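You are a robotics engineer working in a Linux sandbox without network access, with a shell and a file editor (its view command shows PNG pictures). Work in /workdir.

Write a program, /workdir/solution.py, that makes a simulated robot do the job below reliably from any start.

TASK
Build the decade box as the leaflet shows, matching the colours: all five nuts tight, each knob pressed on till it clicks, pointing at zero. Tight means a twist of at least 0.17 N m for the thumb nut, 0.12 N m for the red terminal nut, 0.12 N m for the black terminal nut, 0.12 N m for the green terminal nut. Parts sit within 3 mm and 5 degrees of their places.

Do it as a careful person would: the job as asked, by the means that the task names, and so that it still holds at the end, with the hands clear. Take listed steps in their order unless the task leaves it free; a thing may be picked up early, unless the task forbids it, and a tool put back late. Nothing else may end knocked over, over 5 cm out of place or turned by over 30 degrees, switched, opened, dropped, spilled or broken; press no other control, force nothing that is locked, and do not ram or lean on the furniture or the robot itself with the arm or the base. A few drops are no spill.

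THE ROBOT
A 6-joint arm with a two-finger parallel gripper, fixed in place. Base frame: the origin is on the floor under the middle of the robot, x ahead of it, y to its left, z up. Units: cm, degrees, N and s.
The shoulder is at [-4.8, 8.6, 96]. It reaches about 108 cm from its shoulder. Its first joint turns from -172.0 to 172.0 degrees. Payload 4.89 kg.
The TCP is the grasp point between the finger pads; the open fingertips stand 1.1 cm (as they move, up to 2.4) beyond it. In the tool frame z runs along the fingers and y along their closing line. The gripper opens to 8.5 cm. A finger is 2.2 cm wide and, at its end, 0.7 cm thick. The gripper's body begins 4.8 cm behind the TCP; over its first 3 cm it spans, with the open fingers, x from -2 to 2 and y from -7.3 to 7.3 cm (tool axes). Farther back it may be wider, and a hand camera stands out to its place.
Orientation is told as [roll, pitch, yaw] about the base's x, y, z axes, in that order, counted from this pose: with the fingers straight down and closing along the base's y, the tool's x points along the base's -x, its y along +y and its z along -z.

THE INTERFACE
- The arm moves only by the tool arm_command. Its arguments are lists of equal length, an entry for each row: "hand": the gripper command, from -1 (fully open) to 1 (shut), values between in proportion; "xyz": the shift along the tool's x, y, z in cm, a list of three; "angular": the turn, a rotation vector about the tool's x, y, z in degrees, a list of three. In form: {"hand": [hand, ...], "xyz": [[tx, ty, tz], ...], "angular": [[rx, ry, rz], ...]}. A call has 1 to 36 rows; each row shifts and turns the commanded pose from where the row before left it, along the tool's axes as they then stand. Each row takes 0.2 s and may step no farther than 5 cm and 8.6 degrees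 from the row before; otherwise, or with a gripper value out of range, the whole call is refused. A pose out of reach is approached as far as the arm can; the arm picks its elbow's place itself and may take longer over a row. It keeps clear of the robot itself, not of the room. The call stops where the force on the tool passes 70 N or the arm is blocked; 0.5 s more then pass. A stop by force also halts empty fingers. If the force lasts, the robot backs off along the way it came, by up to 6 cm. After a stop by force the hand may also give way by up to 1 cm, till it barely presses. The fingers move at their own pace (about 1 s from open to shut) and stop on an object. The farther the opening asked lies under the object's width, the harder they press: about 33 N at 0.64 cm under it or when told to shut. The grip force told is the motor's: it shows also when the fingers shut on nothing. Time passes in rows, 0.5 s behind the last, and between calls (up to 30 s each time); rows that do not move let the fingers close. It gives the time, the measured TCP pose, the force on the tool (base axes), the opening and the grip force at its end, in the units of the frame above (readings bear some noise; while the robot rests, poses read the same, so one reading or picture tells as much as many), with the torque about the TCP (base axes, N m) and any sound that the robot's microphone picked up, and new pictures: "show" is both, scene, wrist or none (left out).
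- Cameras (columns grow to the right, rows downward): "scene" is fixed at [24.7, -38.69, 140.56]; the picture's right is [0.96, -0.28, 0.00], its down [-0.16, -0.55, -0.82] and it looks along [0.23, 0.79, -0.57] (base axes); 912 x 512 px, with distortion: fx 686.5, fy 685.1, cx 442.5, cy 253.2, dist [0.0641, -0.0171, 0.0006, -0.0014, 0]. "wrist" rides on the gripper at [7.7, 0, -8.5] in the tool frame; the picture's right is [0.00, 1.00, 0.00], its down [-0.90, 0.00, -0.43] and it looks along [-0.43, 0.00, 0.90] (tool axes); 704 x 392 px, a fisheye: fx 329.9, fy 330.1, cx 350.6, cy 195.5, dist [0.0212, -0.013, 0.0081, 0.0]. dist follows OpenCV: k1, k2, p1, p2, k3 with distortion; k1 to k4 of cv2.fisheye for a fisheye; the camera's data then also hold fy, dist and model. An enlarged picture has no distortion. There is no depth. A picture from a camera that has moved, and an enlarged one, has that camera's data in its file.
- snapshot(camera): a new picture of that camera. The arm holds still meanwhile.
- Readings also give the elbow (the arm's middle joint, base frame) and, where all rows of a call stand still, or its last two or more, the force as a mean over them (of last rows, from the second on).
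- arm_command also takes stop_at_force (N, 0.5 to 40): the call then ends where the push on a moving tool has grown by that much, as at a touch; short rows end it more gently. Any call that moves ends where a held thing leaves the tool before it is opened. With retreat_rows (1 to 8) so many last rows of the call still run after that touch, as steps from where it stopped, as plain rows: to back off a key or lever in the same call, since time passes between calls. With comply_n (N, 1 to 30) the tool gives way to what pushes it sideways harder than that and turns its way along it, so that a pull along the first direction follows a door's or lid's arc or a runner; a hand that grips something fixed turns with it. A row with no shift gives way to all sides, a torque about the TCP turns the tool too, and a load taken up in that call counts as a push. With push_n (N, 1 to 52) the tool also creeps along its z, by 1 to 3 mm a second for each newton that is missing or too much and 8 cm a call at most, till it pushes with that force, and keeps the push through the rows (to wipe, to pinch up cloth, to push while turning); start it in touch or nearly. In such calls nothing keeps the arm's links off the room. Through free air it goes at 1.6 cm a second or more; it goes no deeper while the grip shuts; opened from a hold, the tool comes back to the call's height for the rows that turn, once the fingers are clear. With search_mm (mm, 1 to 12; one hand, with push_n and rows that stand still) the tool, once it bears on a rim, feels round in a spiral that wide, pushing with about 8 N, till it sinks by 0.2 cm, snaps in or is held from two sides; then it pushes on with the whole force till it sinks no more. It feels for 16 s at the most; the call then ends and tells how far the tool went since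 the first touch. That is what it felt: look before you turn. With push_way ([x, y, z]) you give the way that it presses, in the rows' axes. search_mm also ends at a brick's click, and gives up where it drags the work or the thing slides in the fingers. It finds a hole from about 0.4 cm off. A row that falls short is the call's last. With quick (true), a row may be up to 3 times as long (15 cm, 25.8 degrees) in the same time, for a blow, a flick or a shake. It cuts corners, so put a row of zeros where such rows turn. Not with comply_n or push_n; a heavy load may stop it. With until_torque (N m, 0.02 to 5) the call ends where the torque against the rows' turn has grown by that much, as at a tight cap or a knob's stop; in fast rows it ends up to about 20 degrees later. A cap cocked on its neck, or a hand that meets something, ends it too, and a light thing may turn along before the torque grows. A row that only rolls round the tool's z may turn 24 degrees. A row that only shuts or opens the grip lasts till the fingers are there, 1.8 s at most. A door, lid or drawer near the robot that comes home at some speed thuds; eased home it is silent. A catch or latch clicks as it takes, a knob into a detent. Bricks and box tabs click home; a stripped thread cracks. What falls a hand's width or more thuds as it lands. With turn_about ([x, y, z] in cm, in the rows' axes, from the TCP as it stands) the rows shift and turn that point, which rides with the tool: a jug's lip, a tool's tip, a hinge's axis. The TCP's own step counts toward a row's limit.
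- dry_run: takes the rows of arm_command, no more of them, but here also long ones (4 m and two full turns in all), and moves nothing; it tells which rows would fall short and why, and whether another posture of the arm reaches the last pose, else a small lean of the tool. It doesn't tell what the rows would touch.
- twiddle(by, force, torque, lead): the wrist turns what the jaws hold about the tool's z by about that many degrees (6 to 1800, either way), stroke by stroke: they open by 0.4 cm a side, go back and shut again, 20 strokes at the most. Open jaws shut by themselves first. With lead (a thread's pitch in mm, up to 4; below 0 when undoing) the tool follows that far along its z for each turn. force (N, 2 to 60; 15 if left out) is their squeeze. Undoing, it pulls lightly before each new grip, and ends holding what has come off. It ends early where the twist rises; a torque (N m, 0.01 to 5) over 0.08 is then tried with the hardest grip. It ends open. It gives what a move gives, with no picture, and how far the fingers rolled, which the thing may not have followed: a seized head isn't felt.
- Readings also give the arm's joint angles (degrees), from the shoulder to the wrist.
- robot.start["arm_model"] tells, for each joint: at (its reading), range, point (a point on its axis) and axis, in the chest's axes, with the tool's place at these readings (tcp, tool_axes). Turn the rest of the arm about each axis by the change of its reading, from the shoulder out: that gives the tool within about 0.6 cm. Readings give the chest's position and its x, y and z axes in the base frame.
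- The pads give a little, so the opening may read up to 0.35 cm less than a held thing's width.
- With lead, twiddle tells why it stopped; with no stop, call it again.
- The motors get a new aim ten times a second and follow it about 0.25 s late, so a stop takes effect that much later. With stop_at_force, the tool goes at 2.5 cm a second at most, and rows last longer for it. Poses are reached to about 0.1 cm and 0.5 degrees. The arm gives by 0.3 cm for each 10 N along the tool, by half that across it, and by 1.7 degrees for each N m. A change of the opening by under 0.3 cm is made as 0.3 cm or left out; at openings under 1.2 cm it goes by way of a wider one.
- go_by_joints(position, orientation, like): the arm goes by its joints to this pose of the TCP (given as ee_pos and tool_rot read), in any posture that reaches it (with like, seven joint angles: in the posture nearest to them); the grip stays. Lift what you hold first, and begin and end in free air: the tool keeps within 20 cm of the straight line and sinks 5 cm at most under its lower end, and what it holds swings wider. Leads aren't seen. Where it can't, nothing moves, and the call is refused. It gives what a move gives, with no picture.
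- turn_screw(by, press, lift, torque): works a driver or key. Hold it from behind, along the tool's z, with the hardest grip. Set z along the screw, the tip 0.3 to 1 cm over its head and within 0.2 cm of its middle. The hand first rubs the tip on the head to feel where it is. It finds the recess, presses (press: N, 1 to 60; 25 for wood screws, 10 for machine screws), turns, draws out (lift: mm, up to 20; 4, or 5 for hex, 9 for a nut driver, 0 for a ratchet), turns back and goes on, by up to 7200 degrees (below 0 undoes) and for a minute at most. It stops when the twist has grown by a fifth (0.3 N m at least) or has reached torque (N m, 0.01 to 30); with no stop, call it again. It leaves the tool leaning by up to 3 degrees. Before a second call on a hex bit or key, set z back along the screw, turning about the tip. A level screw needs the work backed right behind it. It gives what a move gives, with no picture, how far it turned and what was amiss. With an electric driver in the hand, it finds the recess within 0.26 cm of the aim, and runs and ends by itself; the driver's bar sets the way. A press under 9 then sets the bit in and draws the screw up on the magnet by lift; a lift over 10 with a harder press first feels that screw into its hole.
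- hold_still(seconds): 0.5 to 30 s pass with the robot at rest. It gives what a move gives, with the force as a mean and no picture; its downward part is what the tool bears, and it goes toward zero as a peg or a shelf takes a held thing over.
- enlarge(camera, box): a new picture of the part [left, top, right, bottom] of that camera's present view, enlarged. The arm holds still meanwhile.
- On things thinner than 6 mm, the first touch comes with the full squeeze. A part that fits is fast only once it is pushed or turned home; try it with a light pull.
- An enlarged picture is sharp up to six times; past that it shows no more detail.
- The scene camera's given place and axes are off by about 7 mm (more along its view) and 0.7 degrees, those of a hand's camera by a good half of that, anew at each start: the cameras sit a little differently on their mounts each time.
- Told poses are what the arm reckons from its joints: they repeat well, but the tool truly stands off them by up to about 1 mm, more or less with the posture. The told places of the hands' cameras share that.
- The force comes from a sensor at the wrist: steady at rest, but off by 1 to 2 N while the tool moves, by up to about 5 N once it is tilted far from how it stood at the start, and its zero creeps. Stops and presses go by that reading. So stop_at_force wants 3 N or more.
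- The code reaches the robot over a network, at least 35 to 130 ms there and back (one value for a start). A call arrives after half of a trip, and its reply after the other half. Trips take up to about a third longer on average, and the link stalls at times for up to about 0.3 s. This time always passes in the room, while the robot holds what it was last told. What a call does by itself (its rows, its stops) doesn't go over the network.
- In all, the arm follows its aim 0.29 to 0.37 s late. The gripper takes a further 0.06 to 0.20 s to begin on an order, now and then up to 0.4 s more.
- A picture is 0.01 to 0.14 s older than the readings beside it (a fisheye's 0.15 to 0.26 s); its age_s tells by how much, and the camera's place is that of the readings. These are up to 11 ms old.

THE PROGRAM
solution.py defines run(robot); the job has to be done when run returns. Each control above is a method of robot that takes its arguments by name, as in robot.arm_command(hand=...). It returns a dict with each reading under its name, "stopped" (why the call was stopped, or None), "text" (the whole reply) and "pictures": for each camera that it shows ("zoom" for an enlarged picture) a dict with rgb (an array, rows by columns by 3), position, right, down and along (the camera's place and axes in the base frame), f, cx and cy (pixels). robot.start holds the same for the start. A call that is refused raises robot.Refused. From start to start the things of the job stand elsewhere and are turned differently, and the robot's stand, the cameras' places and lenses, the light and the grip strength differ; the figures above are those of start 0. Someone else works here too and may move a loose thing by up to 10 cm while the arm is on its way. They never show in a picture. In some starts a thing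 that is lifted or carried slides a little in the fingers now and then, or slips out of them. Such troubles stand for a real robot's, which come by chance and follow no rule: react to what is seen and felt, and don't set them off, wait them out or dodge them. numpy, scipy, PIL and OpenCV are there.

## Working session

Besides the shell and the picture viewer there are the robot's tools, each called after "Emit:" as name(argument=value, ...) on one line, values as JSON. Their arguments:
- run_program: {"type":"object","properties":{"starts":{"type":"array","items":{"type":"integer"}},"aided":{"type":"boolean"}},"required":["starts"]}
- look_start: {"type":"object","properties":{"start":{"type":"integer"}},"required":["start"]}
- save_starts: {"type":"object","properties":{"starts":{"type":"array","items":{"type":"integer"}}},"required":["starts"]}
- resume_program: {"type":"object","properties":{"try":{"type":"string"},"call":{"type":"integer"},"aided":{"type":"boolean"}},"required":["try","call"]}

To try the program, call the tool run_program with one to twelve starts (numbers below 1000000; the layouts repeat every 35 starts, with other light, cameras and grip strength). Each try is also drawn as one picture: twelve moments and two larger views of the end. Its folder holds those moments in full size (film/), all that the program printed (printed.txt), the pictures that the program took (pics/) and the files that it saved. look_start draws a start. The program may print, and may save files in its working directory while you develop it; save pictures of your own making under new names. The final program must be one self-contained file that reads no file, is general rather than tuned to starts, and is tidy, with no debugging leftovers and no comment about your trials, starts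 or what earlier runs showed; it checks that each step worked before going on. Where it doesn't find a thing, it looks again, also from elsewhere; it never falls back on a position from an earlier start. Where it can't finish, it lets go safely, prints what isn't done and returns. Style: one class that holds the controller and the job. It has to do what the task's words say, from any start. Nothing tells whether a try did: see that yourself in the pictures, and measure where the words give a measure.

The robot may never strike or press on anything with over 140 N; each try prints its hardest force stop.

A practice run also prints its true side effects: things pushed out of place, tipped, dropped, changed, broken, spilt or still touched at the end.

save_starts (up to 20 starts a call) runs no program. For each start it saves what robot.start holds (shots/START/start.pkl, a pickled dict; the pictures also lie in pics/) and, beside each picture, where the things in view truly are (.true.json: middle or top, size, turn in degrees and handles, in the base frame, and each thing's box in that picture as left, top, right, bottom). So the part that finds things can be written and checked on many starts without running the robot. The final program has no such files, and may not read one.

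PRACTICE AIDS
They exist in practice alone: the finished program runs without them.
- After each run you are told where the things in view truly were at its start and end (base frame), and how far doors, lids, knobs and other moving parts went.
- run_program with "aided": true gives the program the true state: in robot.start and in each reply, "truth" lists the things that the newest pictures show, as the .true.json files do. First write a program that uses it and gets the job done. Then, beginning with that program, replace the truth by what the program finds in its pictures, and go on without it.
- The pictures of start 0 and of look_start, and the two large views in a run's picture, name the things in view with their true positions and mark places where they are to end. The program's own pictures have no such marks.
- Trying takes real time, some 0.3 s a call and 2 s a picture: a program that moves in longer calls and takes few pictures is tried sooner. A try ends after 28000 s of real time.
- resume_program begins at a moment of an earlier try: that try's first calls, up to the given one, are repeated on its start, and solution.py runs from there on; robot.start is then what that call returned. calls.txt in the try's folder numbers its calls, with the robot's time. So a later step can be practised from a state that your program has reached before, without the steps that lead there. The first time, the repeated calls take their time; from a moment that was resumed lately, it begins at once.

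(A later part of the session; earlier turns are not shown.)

```bash
cd /workdir && cat src/b_models.py
```

```text
# ---------------------------------------------------------------- models of the things

PAINTS = {"red": (175, 40, 35), "yellow": (200, 160, 30), "green": (35, 135, 65),
          "blue": (35, 70, 180), "brass": (170, 125, 25), "black": (48, 46, 46),
          "hole": (8, 8, 8), "white": (215, 212, 200), "metal": (130, 130, 130),
          "board": (45, 105, 60), "steel": (55, 68, 82), "bench": (112, 134, 145),
          "hand": (25, 25, 25)}
PAINT_NAMES = list(PAINTS)
PAINT_LOGS = np.log(np.array(list(PAINTS.values())) + 25.0)

DIALS = {"red": (-6.9, 2.2), "yellow": (-2.3, 2.2), "green": (2.3, 2.2), "blue": (6.9, 2.2)}
POSTS = {"red": (-4.2, -3.2), "black": (0.0, -3.2), "green": (4.2, -3.2)}
STUDS = [(-9.1, -3.6), (9.1, -3.6)]
HANDLES = [(-10.1, 2.2), (10.1, 2.2)]
BOARD_TOP, SEAT_TOP, RIM, PANEL_TOP, STUD_TOP, SHAFT_TOP, POST_TOP = 0.7, 1.2, 4.4, 4.6, 5.6, 6.0, 6.7
PANEL_REST, HANDLE_TOP = 1.4, 2.8
PITCH, THREAD = 0.08, 2160  # a nut's lead for each turn, and the degrees that it takes to run it down
LEAFLET_SLOPE = 65          # the leaflets lean back and rise no more steeply than this

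# For each kind: its width in the grip, the fingertips' height over its foot, and the height of its foot
# in the case where it meets its pin or seat, where it stops when lowered lightly, and where it is home.
KINDS = {"deck": dict(width=2.18, grip=2.4, meets=SEAT_TOP, stops=BOARD_TOP, home=BOARD_TOP),
         "panel": dict(width=0.6, grip=0.45, meets=POST_TOP, stops=RIM, home=RIM),
         "thumb nut": dict(width=2.38, grip=0.65, meets=STUD_TOP, stops=5.1, home=PANEL_TOP, tight=0.17),
         "collar": dict(width=1.87, grip=0.3, meets=POST_TOP, stops=PANEL_TOP, home=PANEL_TOP),
         "terminal nut": dict(width=1.79, grip=0.7, meets=POST_TOP, stops=6.3, home=5.8, tight=0.12),
         "knob": dict(width=2.5, grip=0.5, meets=SHAFT_TOP, stops=4.88, home=4.78)}


def disc(paint, radius, bottom, top, at=(0, 0)):
    return SimpleNamespace(round=True, paint=PAINT_NAMES.index(paint),
                           middle=np.array([*at, (bottom + top) / 2]),
                           half=np.array([radius, radius, (top - bottom) / 2]))


def block(paint, half, bottom, top, at=(0, 0)):
    return SimpleNamespace(round=False, paint=PAINT_NAMES.index(paint),
                           middle=np.array([*at, (bottom + top) / 2]),
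                           half=np.array([*half, (top - bottom) / 2]))


def part_shape(kind, colour):
    """A part that stands on its foot. A deck's key lies along -y, a knob points along +y."""
    if kind == "panel":
        return panel_shape()
    if kind == "deck":
        return [block(colour, (1.485, 1.485), 0.06, 0.7), block(colour, (0.48, 0.36), 0.06, 0.68, (0, -1.83)),
                disc(colour, 1.25, 0.7, 2.0), disc("white", 1.44, 2.0, 2.22),
                disc("metal", 1.08, 2.22, 3.44), disc(colour, 0.893, 3.44, 3.46),
                disc("metal", 0.297, 3.46, 5.25)]
    if kind == "knob":
        return [disc(colour, 1.385, 0.02, 0.25), disc(colour, 1.225, 0.25, 1.7), disc("black", 0.99, 1.72, 1.75),
                block("white", (0.09, 0.6), 1.76, 1.79, (0, 0.68)),
                block("metal", (0.085, 0.06), 0.25, 1.76, (0, 1.22)), disc("hole", 0.32, 0, 0.02)]
    foot, radius, top = {"collar": (0.02, 0.935, 1.2), "terminal nut": (0.32, 0.885, 2.08),
                         "thumb nut": (0.6, 1.175, 1.61)}[kind]
    stem = [] if kind == "collar" else [disc("brass", 0.65, 0.02, foot)]
    return stem + [disc(colour, radius, foot, top), disc("hole", 0.278, 0, top + 0.02)]


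def ways_to_rest(kind, shape):
    """How a part can rest over the origin: on its foot first, then on its side, top along x, or upside down."""
    if kind == "panel":
        return [pose([0, 0, height], turn=(tilt, 0, 0)) for height in (0, 2, 4) for tilt in (0, -12, 12, -24, 24)]
    ways = {"deck": [(92, 0), (92, 180), (92, 270), (112, 90)], "collar": [(90, 0)]}.get(kind, [(90, 0), (180, 0)])
    rests = [np.eye(4)]
    for tilt, spin in ways:
        frame = pose(turn=(0, tilt, 0)) @ pose(yaw=spin)
        rests.append(shifted(frame, -footing(shape, frame)))
    return rests


def footing(shape, frame):
    """The point under a shape's middle at the level of its lowest edge."""
    edges = apply(frame, outline(shape, UP, 0.3)[0])
    return np.array([*apply(frame, bounds(shape)[0] * UP)[:2], edges[:, 2].min()])


def make_part(kind, colour, seat):
    """A part of the job; `seat` is its place in the case's frame."""
    shape = part_shape(kind, colour)
    return SimpleNamespace(
        kind=kind, name=f"{colour} {kind}", seat=seat, shape=shape, rests=ways_to_rest(kind, shape),
        look={"brass": "yellow", "black": "dark"}.get(colour, colour), keyed=kind in ("deck", "panel", "knob"),
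        pose=None,              # while it is loose
        upset=False,            # it may have fallen over, or onto something
        last_seen=None,         # where it last stood, or slipped out of the fingers
        not_at=[],              # places where it was looked for in vain
        blocked=[],             # grips that the hand couldn't get to
        turned=0.0,             # how far a nut has been run down
        placed=False, fastened=False, done=False, **KINDS[kind])


def list_parts():
    """The parts in the leaflet's order."""
    return [*(make_part("deck", colour, at) for colour, at in DIALS.items()),
            make_part("panel", "white", (0, 0)),
            *(make_part("thumb nut", "brass", at) for at in STUDS),
            *(make_part(kind, colour, at) for kind in ("collar", "terminal nut") for colour, at in POSTS.items()),
            *(make_part("knob", colour, at) for colour, at in DIALS.items())]


def case_shape():
    shape = [block("steel", (11, 0.12), 0, RIM, (0, y)) for y in (-5.48, 5.48)]
    shape += [block("steel", (0.12, 5.6), 0, RIM, (x, 0)) for x in (-10.88, 10.88)]
    shape += [block("board", (10.76, 5.36), 0, BOARD_TOP)]
    for colour, (x, y) in DIALS.items():
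        shape += [block(colour, (1.85, 0.15), BOARD_TOP, SEAT_TOP, (x, y + 1.7))]
        for side in (-1, 1):
            shape += [block(colour, (0.15, 1.85), BOARD_TOP, SEAT_TOP, (x + 1.7 * side, y)),
                      block(colour, (0.5, 0.15), BOARD_TOP, SEAT_TOP, (x + 1.07 * side, y - 1.7))]
    for at in POSTS.values():
        shape += [disc("metal", 0.6, BOARD_TOP, RIM - 0.01, at), disc("white", 0.6, RIM - 0.01, RIM, at),
                  disc("brass", 0.24, RIM, POST_TOP - 0.1, at)]
    for at in STUDS:
        shape += [disc("metal", 0.5, BOARD_TOP, RIM, at), disc("metal", 0.24, RIM, STUD_TOP - 0.1, at)]
    return shape


def panel_shape():
    shape = [block("white", (11, 5.6), 0, 0.2)]
    for colour, (x, y) in DIALS.items():
        shape += [disc("hole", 0.41, 0.2, 0.202, (x, y)), block(colour, (1.59, 0.35), 0.2, 0.202, (x, -0.42))]
    shape += [disc("hole", 0.35, 0.2, 0.202, at) for at in [*POSTS.values(), *STUDS]]
    for x, y in HANDLES:
        shape += [block("metal", (0.3, 2.5), HANDLE_TOP - 0.8, HANDLE_TOP, (x, y))]
        shape += [block("metal", (0.3, 0.3), 0.2, HANDLE_TOP - 0.8, (x, y + dy)) for dy in (-2.2, 2.2)]
    return shape


def rest_shape():
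    """The wooden H that the panel lies on at first, in the panel's frame."""
    strips = [block("brass", (0.6, 4.8), -PANEL_REST, 0, (x, -0.35)) for x in (-5.5, 5.5)]
    return [*strips, block("brass", (4.9, 0.8), -PANEL_REST, -0.9, (0, -0.35))]


def fingertip(opening):
    """How far the fingertips stand beyond the TCP."""
    return np.interp(opening, [0, 2, 3.2, 4.5, 6.5, 8.5], [2.4, 2.43, 2.35, 2.19, 1.8, 1.1])


def finger_shape(opening):
    """What the fingers hide from the wrist camera, in the tool frame."""
    tip, shape = fingertip(opening), []
    for side in (-1, 1):
        shape += [block("hand", (1.2, 0.45), tip - 3.8, tip + 0.1, (0, side * (opening / 2 + 0.42))),
                  block("hand", (1.0, 0.75), tip - 3.8, tip - 0.2, (0, side * (opening / 2 + 0.9))),
                  block("hand", (2.1, 2.2), -9, tip - 3.2, (0, side * (opening / 2 + 2.2)))]
    return shape


def hand_points(opening):
    """Points that fill the hand and its camera, in the tool frame."""
    tip, face = fingertip(opening), opening / 2
    solids = [block("hand", (2, 6.5), -10, tip - 6), disc("hand", 3.9, -28, -7),
              block("hand", (1.3, 1.4), -10.6, -7.7, (7.7, 0)), block("hand", (0.6, 1.4), -11.4, -9.2, (9.5, 0)),
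              block("hand", (1.1, 4.2), -11.5, -7, (-4.2, 0))]
    for side in (-1, 1):
        solids += [block("hand", (1.1, 0.375), tip - 3.8, tip, (0, side * (face + 0.375))),
                   block("hand", (0.8, 0.3), tip - 3.8, tip - 0.7, (0, side * (face + 1.05))),
                   block("hand", (1.9, 1.65), tip - 6, tip - 3.9, (0, side * (face + 1.65)))]
    return fill(solids)


def fill(shape):
    """A few points in each solid of a shape, its corners or rim among them."""
    points = []
    for solid in shape:
        axes = [np.linspace(-1, 1, 2 + int(np.sqrt(4 * half))) for half in solid.half]
        unit = np.stack(np.meshgrid(*axes), axis=-1).reshape(-1, 3)
        if solid.round:
            unit[:, :2] /= np.maximum(length(unit[:, :2]), 1)[:, None]
        points.append(solid.middle + unit * solid.half)
    return np.concatenate(points)


def bounds(shape):
    """The middle of a shape and the radius of a ball that holds it."""
    low = np.min([solid.middle - solid.half for solid in shape], axis=0)
    high = np.max([solid.middle + solid.half for solid in shape], axis=0)
    return (low + high) / 2, length(high - low) / 2


def gaps(scene, points, most=3.0):
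    """How far each point is from the nearest solid in a list of (shape, pose); below zero inside."""
    gap = np.full(points.shape[:-1], most)
    for shape, frame in scene:
        middle, radius = bounds(shape)
        near = length(points - apply(frame, middle)) < radius + most
        local, least = apply(inverse(frame), points[near]), gap[near]
        for solid in shape if near.any() else []:
            beyond = abs(local - solid.middle) - solid.half
            if solid.round:
                beyond[:, 0], beyond[:, 1] = length((local - solid.middle)[:, :2]) - solid.half[0], -np.inf
            least = np.minimum(least, length(np.maximum(beyond, 0)) + np.minimum(beyond.max(axis=1), 0))
        gap[near] = least
    return gap


def cast(scene, origin, rays, shrink=0.0):
    """For each ray: the paint of what it meets first in a list of (shape, pose), and how far off."""
    paint, depth = np.full(len(rays), PAINT_NAMES.index("bench")), np.full(len(rays), np.inf)
    for shape, frame in scene:
        start, way = apply(inverse(frame), origin), frame[:3, :3].T @ rays.T + 1e-12
        middle, radius = bounds(shape)
        within_sight = ((middle - start) @ way) ** 2 > length(middle - start) ** 2 - radius ** 2
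        for solid in shape if within_sight.any() else []:
            offset, half = start - solid.middle, np.maximum(solid.half - shrink, 0)
            slabs = (-half - offset)[:, None] / way, (half - offset)[:, None] / way
            near, far = np.minimum(*slabs).max(axis=0), np.maximum(*slabs).min(axis=0)
            if solid.round:
                a, b = way[0] ** 2 + way[1] ** 2, offset[:2] @ way[:2]
                gap = b * b - a * (offset[:2] @ offset[:2] - half[0] ** 2)
                root = np.sqrt(np.maximum(gap, 0))
                near, far = np.maximum(near, (-b - root) / a), np.minimum(far, (-b + root) / a)
            hit = (near < far) & (near > 0) & (near < depth)
            paint[hit], depth[hit] = solid.paint, near[hit]
    return paint, depth


def outline(shape, eye, spacing):
    """Points on the edges of a shape as seen from `eye`, and the edges' directions there."""
    points, tangents = [], []

    def add_line(a, b):
        count = int(length(b - a) / spacing)
        points.extend(a + (b - a) * (i + 0.5) / count for i in range(count))
        tangents.extend([(b - a) / max(length(b - a), 1e-9)] * count)

    for solid in shape:
        middle, half = solid.middle, solid.half
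        levels = [half[2] * UP, -half[2] * UP] if half[2] > 0.02 else [half[2] * UP]
        if solid.round:
            angles = np.linspace(0, 2 * np.pi, max(32, int(6.3 * half[0] / spacing)), endpoint=False)
            ring = np.stack([np.cos(angles), np.sin(angles), 0 * angles], axis=1)
            for level in levels:
                points.extend(middle + level + half[0] * ring)
                tangents.extend(np.cross(UP, ring))
            to_eye = (eye - middle)[:2]
            spread = np.degrees(np.arccos(min(1, half[0] / max(length(to_eye), 1e-9))))
            for side in (-1, 1):
                flank = middle + half[0] * heading(bearing_of(to_eye) + side * spread)
                add_line(flank - half[2] * UP, flank + half[2] * UP)
        else:
            corners = [middle + half * signs for signs in ((1, 1, 0), (-1, 1, 0), (-1, -1, 0), (1, -1, 0))]
            for level in levels:
                for i in range(4):
                    add_line(corners[i - 1] + level, corners[i] + level)
    return np.array(points), np.array(tangents)
```

```bash
cd /workdir && cat src/c_pictures.py src/d_finding.py
```

```text
# ---------------------------------------------------------------- pictures

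LOOKS = ("bench", "red", "yellow", "green", "blue", "shade", "dark", "light", "grey")
LIKENESS = np.array([                                   # how well each look suits each paint
    [-1, 1, -1, -1, -1, -0.3, 0.1, 0, 0.1],             # red
    [-1, -1, 1, -1, -1, -0.3, 0.1, 0, 0.1],             # yellow
    [-1, -1, -1, 1, -1, -0.1, 0.1, 0, 0.1],             # green
    [-1, -1, -1, -1, 1, -0.1, 0.1, 0, 0.1],             # blue
    [-1, -1, 1, -1, -1, -0.3, 0.1, 0, 0.1],             # brass
    [-1, -0.5, -0.5, -0.5, -0.5, 0.2, 1, 0, 0.5],       # black
    [-0.3, 0, 0, 0, 0, 0.5, 1, -0.3, 0.3],              # hole
    [-1, -0.3, -0.3, -0.3, -0.3, -0.5, -0.5, 1, 0.5],   # white
    [-0.3, 0, 0, 0, 0, 0.3, 0.5, 0.8, 0.8],             # metal
    [-1, -1, -1, 1, -1, 0, 0.3, -0.5, 0.3],             # board
    [-0.3, -1, -1, -0.5, -0.5, 1, 1, -0.5, 0.3],        # steel
    [1, -1, -1, -1, -1, 0.6, -0.7, -0.5, 0]])           # bench


def classify(rgb):
    """The look of each pixel, once exposure and colour cast are evened out on the bench mat."""
    rgb = cv2.GaussianBlur(rgb.astype(np.float32), (0, 0), 0.6) + 4
    r, g, b = np.moveaxis(rgb, 2, 0)
    bluish = (b > 1.12 * r) & (b < 1.7 * r) & (g > 1.04 * r) & (g > 60) & (g > 0.75 * b)
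    ratio = rgb / (np.median(rgb[bluish], axis=0) if bluish.mean() > 0.03 else PAINTS["bench"])
    log_r, log_g, log_b = np.moveaxis(np.log(ratio), 2, 0)
    even = ratio * PAINTS["bench"]
    r, g, b = np.moveaxis(even, 2, 0)
    tint = np.hypot(log_r - log_g, log_b - log_g)
    mat = (tint < 0.11) & (log_g > -0.45) & (log_g < 0.35)
    rules = [ndimage.binary_opening(mat, np.ones((3, 3))),
             (r > 1.3 * np.maximum(g, b) + 4) & (g - b < 0.35 * (r - b)),
             (np.minimum(r, g) > 1.3 * b + 5) & (r > 0.92 * g),
             g > 1.12 * np.maximum(r, b) + 3,
             (b > 1.27 * g + 5) & (b > 1.55 * r),
             (tint < 0.13) & (log_g < -0.3),
             even.max(axis=2) < 90,
             even.min(axis=2) > 145]
    return np.select(rules, range(len(rules)), LOOKS.index("grey")).astype(np.uint8)


def make_view(picture, mount, blinds=()):
    """A picture with its camera's pose, corrected for how the camera sits on its mount."""
    left, _, right = np.linalg.svd(np.array([picture["right"], picture["down"], picture["along"]]).T)
    told = pose(picture["position"])
    told[:3, :3] = left @ right
    logs = np.log(cv2.GaussianBlur(picture["rgb"].astype(np.float32), (0, 0), 0.8) + 25)
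    return SimpleNamespace(told=told, frame=told @ mount, logs=logs, looks=classify(picture["rgb"]),
                           focal=np.array([picture["f"], picture.get("fy", picture["f"])]),
                           centre=np.array([picture["cx"], picture["cy"]]), blinds=list(blinds),
                           fisheye=picture["dist"] if picture.get("model") == "fisheye" else None)


def project(view, points):
    local = apply(inverse(view.frame), points)
    flat = local[..., :2] / np.maximum(local[..., 2:], 1e-3)
    if view.fisheye is not None:
        r = np.maximum(length(flat), 1e-9)
        angle = np.arctan(r)
        flat *= (angle / r * np.polyval([*view.fisheye[::-1], 1], angle * angle))[..., None]
    return flat * view.focal + view.centre


def in_picture(view, pixels, margin=2):
    inside = ((pixels > margin) & (pixels < np.array(view.looks.shape[::-1]) - 1 - margin)).all(axis=-1)
    return inside if view.fisheye is None else inside & (length(pixels - view.centre) < 1.05 * view.focal[0])


def looks_at(view, pixels):
    rows, columns = view.looks.shape
    cells = np.rint(np.clip(pixels, 0, (columns - 1, rows - 1))).astype(int)
    return view.looks[cells[..., 1], cells[..., 0]]


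def shows(view, points, *looks):
    """Which of the points are seen against one of these looks."""
    pixels = project(view, points)
    return in_picture(view, pixels) & np.isin(looks_at(view, pixels), [LOOKS.index(look) for look in looks])


def sample(image, pixels):
    """The image's values at a two-dimensional array of pixel positions."""
    pixels = pixels.astype(np.float32)
    return cv2.remap(image, pixels[..., 0], pixels[..., 1], cv2.INTER_LINEAR, borderMode=cv2.BORDER_REPLICATE)


def rays_to(view, points):
    rays = points - view.frame[:3, 3]
    return rays / length(rays)[..., None]


def visible_edges(view, shape, frame, others, spacing):
    """The shape's edge points that should show as a change of colour in this view."""
    eye = view.frame[:3, 3]
    local, tangents = outline(shape, apply(inverse(frame), eye), spacing)
    points = apply(frame, local)
    across = np.cross(rays_to(view, points), tangents @ frame[:3, :3].T)
    across /= np.maximum(length(across), 1e-9)[:, None]
    scene = [(shape, frame), *others]
    paint_a, paint_b = (cast(scene, eye, rays_to(view, points + step * across))[0] for step in (-0.012, 0.012))
    in_sight = cast(scene, eye, rays_to(view, points), shrink=0.005)[1] > length(points - eye)
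    change = PAINT_LOGS[paint_b] - PAINT_LOGS[paint_a]
    grey = change.mean(axis=1, keepdims=True)
    shiny = np.isin(np.stack([paint_a, paint_b]), PAINT_NAMES.index("metal")).any(axis=0)
    change -= grey * np.where(shiny, 1, np.where(length(change - grey) > 0.5, 0.85, 0))[:, None]
    hidden = np.isin(np.stack([paint_a, paint_b]), PAINT_NAMES.index("hand")).any(axis=0)
    keep = (length(change) > 0.45) & in_sight & ~hidden & in_picture(view, project(view, points), 6)
    normals = project(view, points + 0.01 * across) - project(view, points)
    return SimpleNamespace(view=view, local=local[keep], paints=np.stack([paint_a, paint_b], axis=1)[keep],
                           normals=normals[keep] / length(normals[keep])[:, None],
                           change=change[keep] / length(change[keep])[:, None])


def trace_edges(edges, frame, reach):
    """Looks within `reach` cm across each edge for the change of colour that is expected there."""
    view, points = edges.view, apply(frame, edges.local)
    edges.scale = length(points - view.frame[:3, 3]) / view.focal[0]
    pixels, span = project(view, points), reach / np.median(edges.scale) + 1.5
    steps = np.arange(-span - 1.5, span + 1.6, 0.5)
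    strips = sample(view.logs, pixels[:, None] + steps[:, None] * edges.normals[:, None])
    profile = np.einsum("nsc,nc->ns", strips, edges.change)
    rise, steps = profile[:, 6:] - profile[:, :-6], steps[3:-3]
    best = np.clip((rise * np.exp(-0.5 * (steps / span) ** 2)).argmax(axis=1), 1, len(steps) - 2)
    before, peak, after = (rise[np.arange(len(best)), best + i] for i in (-1, 0, 1))
    nudge = np.clip(0.5 * (before - after) / np.minimum(before - 2 * peak + after, -1e-6), -1, 1)
    edges.found = pixels + (steps[best] + 0.5 * nudge)[:, None] * edges.normals
    edges.clear = peak > 0.07


def edge_errors(edges, frame):
    misses = project(edges.view, apply(frame, edges.local)) - edges.found
    return (misses * edges.normals).sum(axis=1) * edges.scale


def fit(views, shape, guess, slack, others=(), reaches=(0.25, 0.12, 0.06, 0.04), spacing=0.1):
    """Refines a pose on the edges in the pictures.

    `slack` tells how far the guess may be off in x, y, z and in turns about these (the shape's axes).
    The result holds the pose, the share of the expected edges that were seen, and as its
    support the number of edge points that were seen less the number that were missed.
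    """
    slack = np.array(slack, float)
    free, change = slack > 0, np.zeros(6)
    result = SimpleNamespace(pose=guess, share=0.0, support=-np.inf, edges=[])

    def moved(values):
        change[free] = values
        return guess @ pose(change[:3], turn=change[3:])

    for reach in reaches:
        seen = [visible_edges(view, shape, result.pose, [*others, *view.blinds], spacing) for view in views]
        seen = [edges for edges in seen if len(edges.local) > 5]
        if not seen:
            return result
        for edges in seen:
            trace_edges(edges, result.pose, reach)
        soft = max(reach / 4, 0.012)

        def cost(values):
            errors = np.concatenate([edge_errors(e, moved(values))[e.clear] for e in seen]) / soft
            return np.concatenate([np.sign(errors) * np.sqrt(np.log1p(errors ** 2)), 3 * values / slack[free]])

        result.pose = moved(least_squares(cost, change[free], x_scale=slack[free], max_nfev=15).x)
    for edges in seen:
        edges.good = edges.clear & (abs(edge_errors(edges, result.pose)) < 0.03 + 0.7 * edges.scale)
    good = np.concatenate([edges.good for edges in seen])
    result.edges, result.share, result.support = seen, good.mean(), 2 * good.sum() - len(good)
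    return result


def best_turn(view, part, guess, others):
    """The pose, turned about the part's axis to where its key or pointer is seen."""
    fits = [fit([view], part.shape, guess @ pose(yaw=yaw), (0.3, 0.3, 0, 0, 0, 15), others, (0.3, 0.12, 0.06))
            for yaw in range(0, 360, 15) if part.keyed]
    return max(fits, key=lambda result: result.support).pose if fits else guess


def likeness(view, shape, frame, others, offsets):
    """How much the view looks like the shape among the others, from -1 to 1, at each offset of its pose.

    The result is None where too little of the shape would be in sight.
    """
    middle, radius = bounds(shape)
    centre, eye, step = apply(frame, middle), view.frame[:3, 3], (radius + 0.3) / (14 if radius < 5 else 40)
    if not in_picture(view, project(view, centre)):
        return None
    plane = np.linalg.svd([centre - eye])[2][1:]
    points = centre + grid(radius + 0.3, radius + 0.3, step)[..., :2] @ plane
    paint, depth = cast([(shape, frame)], eye, rays_to(view, points.reshape(-1, 3)))
    inside = np.isfinite(depth)
    near = (ndimage.distance_transform_edt(~inside.reshape(points.shape[:2])) <= max(1.5, 0.4 / step)).ravel()
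    points, paint, depth, inside = points.reshape(-1, 3)[near], paint[near], depth[near], inside[near]
    pixels = project(view, points)
    background, cover = cast([*others, *view.blinds], eye, rays_to(view, points))
    seen = in_picture(view, pixels) & np.where(inside, cover > depth, background != PAINT_NAMES.index("hand"))
    if seen[inside].mean() < 0.6 or seen[~inside].mean() < 0.2:
        return None
    weights = seen * np.where(inside, 0.6 / seen[inside].sum(), 0.4 / seen[~inside].sum())
    shifts = project(view, centre + offsets) - project(view, centre)
    looks = looks_at(view, pixels[seen] + shifts[:, None])
    if (paint[inside] == PAINT_NAMES.index("black")).mean() > 0.6:
        looks[looks == LOOKS.index("shade")] = LOOKS.index("dark")
    behind = LIKENESS[background[seen], looks]
    evidence = LIKENESS[paint[seen], looks] - np.maximum(behind, 0) * np.isfinite(cover[seen])
    return np.where(inside[seen], evidence, behind) @ weights[seen]


def match(views, shape, frames, others, reach, step):
    """The best of these poses, shifted by up to `reach`, as (score, pose), on the views that agree best."""
    offsets, best = grid(reach, reach, step).reshape(-1, 3), (-1.0, frames[0])
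    for frame in frames:
        scores = [likeness(view, shape, frame, others, offsets) for view in views]
        scores = [score for score in scores if score is not None]
        if scores:
            top = np.sort(scores, axis=0)[-4:]
            score = top.sum(axis=0) / max(len(top), min(len(views), 1.5))
            if score.max() > best[0]:
                best = score.max(), shifted(frame, offsets[score.argmax()])
    return best


# ---------------------------------------------------------------- finding the things

def find_plate(views, shape, centre, face, look, rests=(np.eye(4),)):
    """The pose of the panel or the case, by its broad face that lies `face` above its origin, or None."""
    step, candidates = 0.5, []
    ground, cells = centre + grid(60, 60, step), grid(14, 14, step)
    for view in views:
        filled = shows(view, ground + face * UP, look).astype(np.float32)
        bare = shows(view, ground + face * UP, "bench").astype(np.float32)
        scores = []
        for yaw in range(0, 180, 6):
            outside = (abs(apply(pose(yaw=-yaw), cells))[..., :2] - (10.8, 5.4)).max(axis=2)
            body, rim = outside < 0, (outside > 0.5) & (outside < 2.5)
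            scores.append(cv2.filter2D(filled, -1, body / body.sum() - rim / rim.sum())
                          + cv2.filter2D(bare, -1, 0.3 * rim / rim.sum() - body / body.sum()))
        score, turn = np.max(scores, axis=0), 6 * np.argmax(scores, axis=0)
        candidates += [(score[cell], ground[cell], turn[cell]) for cell in peaks(score, 25, 0.3)[:2]]
    for _, place, yaw in sorted(candidates, key=lambda candidate: -candidate[0])[:5]:
        results = []
        for flip in (0, 180):
            frames = [pose(place, yaw + flip + change) @ rest for change in range(-6, 7, 3) for rest in rests]
            guess, tilt = match(views, shape, frames, (), 2.0, 0.5)[1], 15 * (len(rests) > 1)
            result = fit(views, shape, guess, (2, 2, 2, tilt, tilt, 6), (), (1.0, 1.0, 0.6, 0.3, 0.15), 0.4)
            results.append((colours_agree(views, result.pose, shape), result.share, result.pose))
        agreement, share, frame = max(results, key=lambda result: result[0])
        if agreement > 0.15 and share > 0.28:
            return frame
    return None


def colours_agree(views, frame, shape):
    """The share of the shape's red, yellow and blue marks that the best view shows in their places."""
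    marks = [solid for solid in shape if PAINT_NAMES[solid.paint] in ("red", "yellow", "blue")]
    return max(np.mean([shows(view, apply(frame, mark.middle + mark.half * UP), PAINT_NAMES[mark.paint])
                        for mark in marks]) for view in views)


def turned(rest, place, step, keyed):
    """The poses of a part that rests in this way at this place, `step` degrees apart where that matters."""
    return [pose(place, yaw) @ rest for yaw in (range(0, 360, step) if keyed or 1 < tilt_of(rest) < 179 else [0])]


def identify(views, part, place, others):
    """How well the part, resting near this place, explains the views: (score up to 1, pose)."""
    frames = turned(part.rests[0], place, 30, part.keyed)[:3]
    if part.upset:
        frames += [frame for rest in part.rests[1:3] for frame in turned(rest, place, 45, False)]
    coarse = 0.35 if part.kind == "deck" else 0.2
    score, frame = match(views, part.shape, frames, others, 6 * coarse, coarse)
    if score < 0.33:
        return 0.0, frame
    place, upright = footing(part.shape, frame), tilt_of(frame) < 1
    frames = [frame for rest in (part.rests[:1] if upright else part.rests[1:])
              for frame in turned(rest, place, 15, part.keyed and upright)]
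    score, frame = match(views, part.shape, frames, others, coarse if upright else 0.6, 0.1)
    slack = (0.5, 0.5, 0, 0, 0, 8 * part.keyed) if upright else (0.5, 0.5, 0.5, 8, 8, 0)
    result = fit(views, part.shape, frame, slack, others, (0.3, 0.2), 0.25)
    return (score + result.share) / 2, result.pose


def find_rest(views, part, place, others):
    """The best fit among all the ways that the part may lie near this place, from close views."""
    guesses = []
    for rest in part.rests:
        frames = turned(rest, place, 15, part.keyed)
        guesses += [match(views, part.shape, frames[i:i + 3], others, 1.2, 0.15) for i in range(0, len(frames), 3)]
    guesses = sorted(guesses, key=lambda guess: -guess[0])[:12]
    fits = [fit(views, part.shape, frame, (0.8, 0.8, 0.8, 15, 15, 15 * part.keyed), others,
                (0.5, 0.3, 0.15, 0.08, 0.05), 0.15) for _, frame in guesses]
    return max(fits, key=lambda result: result.support)


def find_parts(views, floor, parts, others):
    """Sets the pose of each of these parts, or None where it isn't found.

    `floor` holds the points that a part could rest on. Those off the bench count only for upset parts.
    """
    step = length((floor[1, 0] - floor[0, 0])[:2])
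    bare = np.max([shows(view, floor, "bench") for view in views], axis=0).astype(float)
    close, around = (ndimage.uniform_filter(bare, round(size / step)) for size in (1.5, 7))
    on_top, apart = floor[..., 2] > floor[..., 2].min() + 0.1, gaps(others, floor + UP) > 0.7
    in_the_open = around * ((close < 0.75) & (around > 0.3) & apart & ~on_top)
    for look in {part.look for part in parts}:
        alike, places = [part for part in parts if part.look == look], []
        glossy = ["grey", "shade"] if look == "dark" else []
        spots = [shows(view, floor + 0.8 * UP, look, *glossy).astype(float) for view in views]
        spots = [-ndimage.gaussian_laplace(spot, 0.9 / step) * (0.9 / step) ** 2 for spot in spots]
        votes = np.sort(spots, axis=0)[-4:].mean(axis=0)
        cells = peaks(votes * in_the_open, round(3 / step), 0.06)[:30]
        if any(part.upset for part in alike):
            cells += peaks(votes * (on_top & apart), round(3 / step), 0.06)[:6]
        for cell in cells:
            taken = [footing(part.shape, frame) for found in places for part, (score, frame) in zip(alike, found)
                     if score > 0.55]
            if all(length(floor[cell] - place) > 1.8 for place in taken):
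                places.append([identify(views, part, floor[cell], others) if part.upset or not on_top[cell]
                               else (0.0, np.eye(4)) for part in alike])
        scores = np.array([[score for score, _ in found] for found in places]).reshape(-1, len(alike))
        for column, part in enumerate(alike):
            part.pose = None
            for row, found in enumerate(places):
                at = found[column][1][:3, 3]
                scores[row, column] -= 0.12 * sum(length(at - other) < 1.5 for other in part.not_at)
                scores[row, column] -= 0.3 if part.upset else 0.37
                if part.last_seen is not None:
                    scores[row, column] -= np.interp(length((at - part.last_seen)[:2]), [0, 11, 25], [0, 0.03, 0.15])
        for row, column in zip(*linear_sum_assignment(np.maximum(scores, 0), maximize=True)):
            if scores[row, column] > 0:
                alike[column].pose = places[row][column][1]


def sit_of_camera(views, panel):
    """How the camera sits on its mount, and the panel's true pose, from views of it from several sides."""
    shape = panel_shape()
    fits = [fit([view], shape, panel, (2, 2, 2, 3, 3, 3), (), (1.0, 0.6, 0.3, 0.12, 0.06, 0.04), 0.2)
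            for view in views]
    seen = [result.edges[0] for result in fits if result.share > 0.6]
    if len(seen) < 4:
        raise RuntimeError("the panel wasn't seen clearly enough to calibrate the camera")

    def unpack(values):
        return pose(values[:3], turn=values[3:6]), panel @ pose(values[6:9], values[9])

    def cost(values):
        mount, frame = unpack(values)
        for edges in seen:
            edges.view.frame = edges.view.told @ mount
        errors = [(edge_errors(edges, frame) / np.maximum(edges.scale, 0.03))[edges.good] for edges in seen]
        return np.concatenate([*errors, values[:6]])

    return unpack(least_squares(cost, np.zeros(10), loss="soft_l1").x)


def map_obstacles(views, ground, known):
    """A map of the things that have no model: they may reach up to where some view sees the bench behind.

    Gives the distance from them for each cell at each level, and the cells that are bare bench.
    """
    step = length(ground[1, 0] - ground[0, 0])
    levels = np.arange(0, 20, step)
    heights, unseen = np.zeros(ground.shape[:2]), np.ones(ground.shape[:2], bool)
    for level in levels:
        unseen[unseen] = ~np.any([shows(view, ground[unseen] + level * UP, "bench") for view in views], axis=0)
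        heights[unseen] = level + step
    bare = ndimage.binary_opening(heights == 0, iterations=3)
    before_the_bench = np.cumsum(bare, axis=0) == 0
    modelled = np.minimum(gaps(known, ground + 0.5 * UP), gaps(known, ground + 1.5 * UP)) < 1.0
    heights[before_the_bench | modelled] = 0
    white = np.max([shows(view, ground, "light") for view in views], axis=0) & (heights > 0)
    leaflet = ndimage.uniform_filter(white - 0.35 * (heights > 0), round(8 / step)) > 0
    slope = 1 + np.tan(np.radians(LEAFLET_SLOPE)) * step * np.cumsum(leaflet & (heights > 0), axis=0)
    heights[leaflet] = np.minimum(heights, slope)[leaflet]
    solid = ndimage.grey_closing(heights, size=3)[..., None] > levels
    return step * (ndimage.distance_transform_edt(~solid) - ndimage.distance_transform_edt(solid) - 0.5 * ~solid), bare
```

```bash
cd /workdir && cat dev/t5.py dev/rl.py dev/debug.py dev/ed.py dev/mk.sh dev/build.sh dev/tight.py
```

```text
# kinematic test of fetching fallen parts
from rl import *
import importlib.util
def tool_of(r):
    R=np.eye(4); R[:3,:3]=Rotation.from_euler('xyz',r['tool_rot'],degrees=True).as_matrix(); return shifted(R@FINGERS_DOWN,r['ee_pos'])
class Fake:
    Refused=KeyError
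    def __init__(s,b): s.b=b; s.T=b.aim.copy(); s.t=0; s.w=8.5; s.worst=[0,0,99]
    def arm_command(s,hand,xyz,angular,**o):
        assert len(hand)==len(xyz)<=36
        for h,x,a in zip(hand,xyz,angular):
            pure=length(x)<1e-4 and length(a[:2])<1e-4
            assert length(x)<=5 and length(a)<=(24 if pure else 8.6),(x,a)
            s.T=s.T@pose(x,turn=a); s.t+=0.2; p=s.b.posture(s.T); s.worst=[max(s.worst[0],p.stretch),max(s.worst[1],abs(p.roll)),min(s.worst[2],p.links[:,2].min()-74-4.3)]
        s.t+=0.5; s.w=max((1-hand[-1])*4.25,s.width if hand[-1]==1 else 0)
        return dict(stopped=None,time=s.t,ee_pos=s.T[:3,3],tool_rot=Rotation.from_matrix((s.T@FINGERS_DOWN)[:3,:3]).as_euler('xyz',degrees=True),gripper_width=s.w,ft_force=[0,0,0],heard='snap')
rng=np.random.default_rng(0)
for run in sys.argv[1:]:
    L=load(run); b=resurvey(run,L,[e.tag for e in L].index('survey')); b.rest=b.panel.pose; r=b.robot=Fake(b)
    b.measure_loose=lambda *a,**k:None
    def inspect(p):
        if tilt_of(p.pose)>1:
            f=footing(p.shape,p.pose); best=min(p.rests,key=lambda x:abs(tilt_of(x)-tilt_of(p.pose))); p.pose=pose([*f[:2],b.bench],bearing_of(p.pose[:3,2]))@best
        p.upset=tilt_of(p.pose)>1
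    b.inspect=inspect; pg=b.plan_grasp; fp=b.free_place; log=[]
    def plan(p):
        g=pg(p); s='[tilt %.0f slant %.0f lean %.0f crowd %.2f]'%(tilt_of(p.pose),tilt_of(inverse(p.pose)@g@FINGERS_DOWN),tilt_of(g@FINGERS_DOWN),b.crowding(g,p.width+.9,p))
        if s not in log[-1:]: log.append(s)
        return g
    def free():
        q=fp(); t=q@inverse(b.held); log.append('put(%.0f lean %.0f cr %.2f)'%(tilt_of(q),tilt_of(t@FINGERS_DOWN),b.crowding(shifted(t,.5*UP),3,None))); return q
    b.plan_grasp=plan; b.free_place=free
    for p in b.parts:
        if p is b.panel: continue
        old=p.pose; rest=p.rests[rng.integers(1,min(len(p.rests),4))]; p.pose=pose(old[:3,3],rng.uniform(0,360))@rest; p.upset=True; p.blocked.clear(); del log[:]; r.width=p.width; t0=time.time(); r.worst=[0,0,99]
        try: b.fetch(p)
        except RuntimeError as e: log.append('TROUBLE '+str(e))
        print(p.name,'r %.0f'%length((old[:3,3]-b.shoulder)[:2]),*log,np.round(r.worst),'%.0fs'%(time.time()-t0),flush=True); b.load=None; p.pose=None; b.release()
# helpers to replay logs of the debug build
import sys,pickle,time
sys.path.insert(0,'/workdir'); sys.path.insert(0,'/workdir/dev')
from lib import *
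from mont import montage
np.set_printoptions(precision=3,suppress=True,linewidth=190)
def load(run):
    out=[]
    for tag,q,st,tr in pickle.load(open(f'/workdir/runs/{run}/log.pkl','rb')):
        q=dict(q); q['rgb']=cv2.imdecode(q['rgb'],1); out.append(SimpleNamespace(tag=tag,pic=q,st=SimpleNamespace(**st),truth=tr))
    return out
def view(e): return make_view(e.pic,e.st.mount,[(finger_shape(e.st.opening),e.st.tool)])
class Stub:
    Refused=KeyError
    def __init__(s,k): s.start=pickle.load(open(f'/workdir/shots/{k%35}/start.pkl','rb'))
def builder(run,e):
    b=DecadeBoxBuilder(Stub(int(run.split('start')[1]))); s=e.st
    b.tool=s.tool; b.aim=s.tool.copy(); b.opening=s.opening; b.mount=s.mount; b.case=s.case; b.held=s.held; b.bench=s.bench; b.play=s.play
    for p,(n,po,pl) in zip(b.parts,s.parts): p.pose=po; p.placed=pl
    b.load=next((p for p in b.parts if p.name==s.load and p.pose is None and not p.placed),None) or next((p for p in b.parts if p.name==s.load),None)
    b.rest=getattr(s,'rest',None); b.site=getattr(s,'site',None)
    if b.site is not None: b.ground=apply(b.site,grid(42,58,0.5))
    return b
def draw(e,results=(),scale=1):
    im=cv2.resize(e.pic['rgb'][...,::-1].copy(),None,fx=scale,fy=scale)
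    for r in results:
        for ed in r.edges:
            px=project(ed.view,apply(r.pose,ed.local))
            for p,g in zip(px,ed.good): cv2.circle(im,tuple(int(v) for v in np.rint((p+.5)*scale-.5)),1,(0,255,0) if g else (255,0,255),-1)
    return im
import lib
RES=[]
_f=lib.fit
def _fit(views,shape,guess,*a,**k):
    r=_f(views,shape,guess,*a,**k); r.guess=guess; RES.append(r); return r
lib.fit=_fit
def resurvey(run,L,first):
    """a builder after the survey whose first picture is L[first]"""
    e0=next(e for e in L if e.tag=='survey'); b=builder(run,L[first])
    if b.site is None:
        P=e0.st.parts[4][1]; outward=yaw_of(P)+90; outward+=180*(abs(wrap(outward-bearing_of(P[:3,3]-b.shoulder)))>90)
        b.site=pose([*P[:2,3],b.bench],outward)@pose([12,0,0]); b.ground=apply(b.site,grid(42,58,0.5))
    n=0
    while first+n<len(L) and L[first+n].tag=='survey': n+=1
    it=iter(L[first:first+n]); b.look_from=lambda *a: view(next(it)); b.survey(wide=n==8); return b
def mapimage(b,scale=3):
    h=((b.distances<0).sum(axis=2)*0.5); im=cv2.applyColorMap(np.clip(h*16,0,255).astype(np.uint8),cv2.COLORMAP_JET); im[h==0]=(90,90,90); im[b.bare]=(200,200,200)
    im[gaps(b.scene(),b.ground+0.4*UP)<0]=(255,255,255) ; return cv2.resize(im[::-1,::-1],None,fx=scale,fy=scale,interpolation=cv2.INTER_NEAREST)


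# ---- development wrapper
import pickle, time
np.set_printoptions(precision=3, suppress=True, linewidth=190)
import builtins
_OUT = open('debug.txt', 'w')
def print(*a, **k):
    builtins.print(*a, file=_OUT, flush=True)
    if str(a[0]).startswith(('Trouble', 'Not done', 'The decade')): builtins.print(*a)
_CALLS = []; _LOG = []; _S = SimpleNamespace(b=None, truth=None, tag='')
def _state(b):
    return dict(tool=b.tool, opening=b.opening, mount=b.mount, case=b.case, held=b.held, load=b.load and b.load.name, bench=b.bench, time=b.reply['time'], play=b.play, site=b.site, rest=b.rest,
                parts=[(p.name, p.pose, p.placed) for p in b.parts])
def _true(*names):
    for t in _S.truth or []:
        if all(n in t['name'] for n in names): print('      TRUE', t['name'], t['centre'], t['yaw'], t['tilt'], t['foot_top_z'])
class _Robot:
    def __init__(s, robot): s._r = robot; s.start = robot.start; s.Refused = robot.Refused; s.n = 0
    def __getattr__(s, name):
        def call(**k):
            r = getattr(s._r, name)(**k); s.n += 1; _CALLS.append((s.n, name, _S.tag, {a: v for a, v in k.items() if a not in ('xyz', 'angular', 'hand')}, {a: v for a, v in r.items() if a not in ('pictures', 'truth')}))
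            if r.get('truth'): _S.truth = r['truth']
            if 'ee_pos' in r and (r['stopped'] or r.get('heard') or name != 'arm_command' or _S.tag in ('press', 'run_down')):
                print('    #%d' % s.n, name, 't', r['time'], r['ee_pos'], r['tool_rot'], 'F', r['ft_force'], 'Tz', r['torque'][2], 'w', r['gripper_width'], 'g', r['grip_force'], r.get('heard', ''), r.get('fingers rolled', ''), (r['stopped'] or '')[:150].replace("; the commanded pose now lies on the row's line, as far along as the tool got", ''))
            return r
        return call
_fit = fit
def fit(views, shape, guess, slack, *a, **k):
    r = _fit(views, shape, guess, slack, *a, **k)
    if _S.tag.startswith(('measure', 'seen_at')):
        d = inverse(guess) @ r.pose; print('      fit', _S.tag, len(_LOG) - 1, d[:3, 3], turn_of(d).round(2), 'share %.2f' % r.share, sum(len(e.local) for e in r.edges))
    return r
def _wrap(name):
    f = getattr(DecadeBoxBuilder, name)
    def g(b, *a, **k):
        old, _S.tag = _S.tag, name; part = a[0] if a and hasattr(a[0], 'kind') else None; t0 = time.time()
        if name in ('install', 'pick', 'lower_onto', 'put_down', 'survey', 'run_down', 'press', 'tighten', 'inspect', 'drag', 'make_room', 'take_stock'): print(' ' * (name != 'install') * 2 + name, part.name if part else '', 't', b.reply['time'], '#%d' % b.robot.n, flush=True)
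        try: r = f(b, *a, **k)
        finally: _S.tag = old
        if name == 'calibrate': print('mount', b.mount[:3, 3], turn_of(b.mount), 'bench', b.bench)
        if name == 'survey': print('   case', b.case[:3, 3], yaw_of(b.case), [(p.name, None if p.pose is None else p.pose[:2, 3].round(1).tolist()) for p in b.parts if not p.placed])
        if name == 'survey' and b.reply['time'] > 45: [print('      TRUE', t['name'], t['centre'], t['yaw'], t['tilt'], t['foot_top_z']) for t in _S.truth or [] if t['tilt']]
        if name == 'plan_grasp': print('    grasp', r[:3, 3], 'yaw %.0f lean %.0f' % (yaw_of(r), tilt_of(r @ FINGERS_DOWN)), 'crowd %.2f' % b.crowding(r, part.width + CLEARANCE, part), 'stretch %.1f roll %.0f' % (b.posture(r).stretch, b.posture(r).roll), '%.1fs' % (time.time() - t0))
        if name == 'pick': print('    held', b.held[:3, 3], 'w', b.opening, 'g', b.reply['grip_force'])
        if name == 'settle': m = inverse(a[0] @ b.held) @ b.tool @ b.held; print('    settled', m[:3, 3], turn_of(m).round(2), 't', b.reply['time'])
        if name == 'lower_onto': print('    foot', (inverse(b.place_of(part, 0)) @ b.tool @ b.held)[:3, 3])
        if name == 'inspect': print('      think', apply(part.pose, bounds(part.shape)[0]), 'tilt %.0f' % tilt_of(part.pose), 'heading %.0f' % bearing_of(part.pose[:3, 2]))
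        if name == 'free_place': print('    place', r[:3, 3], 'tilt %.0f lean %.0f' % (tilt_of(r), tilt_of(r @ inverse(b.held) @ FINGERS_DOWN)), '%.1fs' % (time.time() - t0))
        if name in ('measure_loose', 'seen_at_place', 'inspect') and part is not b.panel: _true(*part.name.replace('brass', '').split())
        if name == 'measure_load': _true(*b.load.name.replace('brass', '').replace('white', '').split()); print('      think', apply(b.tool @ b.held, bounds(b.load.shape)[0]), 'yaw %.1f tilt %.1f' % (yaw_of(b.tool @ b.held), tilt_of(b.tool @ b.held)))
        return r
    setattr(DecadeBoxBuilder, name, g)
for _n in ('install', 'pick', 'lower_onto', 'put_down', 'survey', 'run_down', 'press', 'calibrate', 'plan_grasp', 'settle', 'measure_loose', 'measure_load', 'measure_case', 'find_panel', 'tighten', 'inspect', 'seen_at_place', 'drag', 'make_room', 'take_stock', 'free_place'):
    _wrap(_n)
_view_of = DecadeBoxBuilder.view_of
def _logged(b, picture):
    q = dict(picture); q['rgb'] = cv2.imencode('.png', picture['rgb'])[1]; _LOG.append((_S.tag, q, _state(b), _S.truth)); return _view_of(b, picture)
DecadeBoxBuilder.view_of = _logged
def run(robot):
    b = DecadeBoxBuilder(_Robot(robot))
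    b.parts = b.parts if LIMIT is None else b.parts
    if LIMIT is not None:
        inner = b.install
        def limited(part):
            if [p is part for p in b.parts].index(True) >= LIMIT: raise KeyboardInterrupt
            inner(part)
        b.install = limited
    try: b.build()
    except KeyboardInterrupt: print('limit reached')
    finally: pickle.dump(_LOG, open('log.pkl', 'wb')); pickle.dump(_CALLS, open('calls.pkl', 'wb'))
def sub(path,a,b,n=1):
    s=open(path).read(); assert s.count(a)>=1,(path,a); open(path,'w').write(s.replace(a,b) if n==0 else s.replace(a,b,n))
def between(path,a,b,new):
    s=open(path).read(); i=s.index(a); j=s.index(b,i); open(path,'w').write(s[:i]+new+s[j:])
A,B,C,D,E=('/workdir/src/%s.py'%n for n in('a_geometry','b_models','c_pictures','d_finding','e_builder'))
DBG='/workdir/dev/debug.py'
#!/bin/sh
cd /workdir; dev/build.sh; cat dev/lib.py dev/debug.py > solution.py; echo "LIMIT = ${1:-None}" >> solution.py; python3 -c "import ast;ast.parse(open('solution.py').read())"
#!/bin/sh
cd /workdir; cat src/[a-z]_*.py > ${1:-dev/lib.py}
from rl import *
import glob
for run in sys.argv[1:]:
    L=load(run); C=pickle.load(open(f'runs/{run}/calls.pkl','rb')); out=[]
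    for i,e in enumerate(L):
        if e.tag!='measure_load' or 'nut' not in e.st.load: continue
        def near(e2,P):
            c=[t for t in e2.truth or [] if 'nut' in t['name'] and length(np.array(t['centre'][:2])-P[:2])<1.2]
            return c[0] if c else None
        P=(e.st.tool@e.st.held)[:3,3]; t0=near(e,P)
        j=next((j for j in range(i+1,len(L)) if L[j].tag in('seen_at_place','measure_load')),None)
        if j is None or L[j].tag!='seen_at_place': continue
        Q=L[j].st.tool[:3,3]; t1=next((near(x,Q) for x in L[j-2:j+8] if x.st.time>=L[j].st.time and near(x,Q)),None)
        if t0 is None:
            k=max(k for k in range(i) if L[k].tag=='measure_loose'); t0=near(L[k],L[k].st.tool[:3,3])
            if t0: t0=dict(t0,yaw=t0['yaw']+yaw_of(e.st.tool)-yaw_of(L[k].st.tool))
        cs=[c for c in C if 'time' in c[4] and e.st.time<c[4]['time']<=L[j].st.time]
        tw=[c[4]['fingers rolled'] for c in cs if c[1]=='twiddle']; own=[c for c in cs if c[2]=='run_down' and 'until_torque' in c[3]]
        out.append('%s %s n%d %s'%(e.st.load[:7],'%.0f'%wrap(t0['yaw']-t1['yaw']) if t0 and t1 else '?',len(own),[int(x) for x in tw]))
    print(run,'g',next(c[4]['grip_force'] for c in C if c[4].get('grip_force',0)>10),' | '.join(out))
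```

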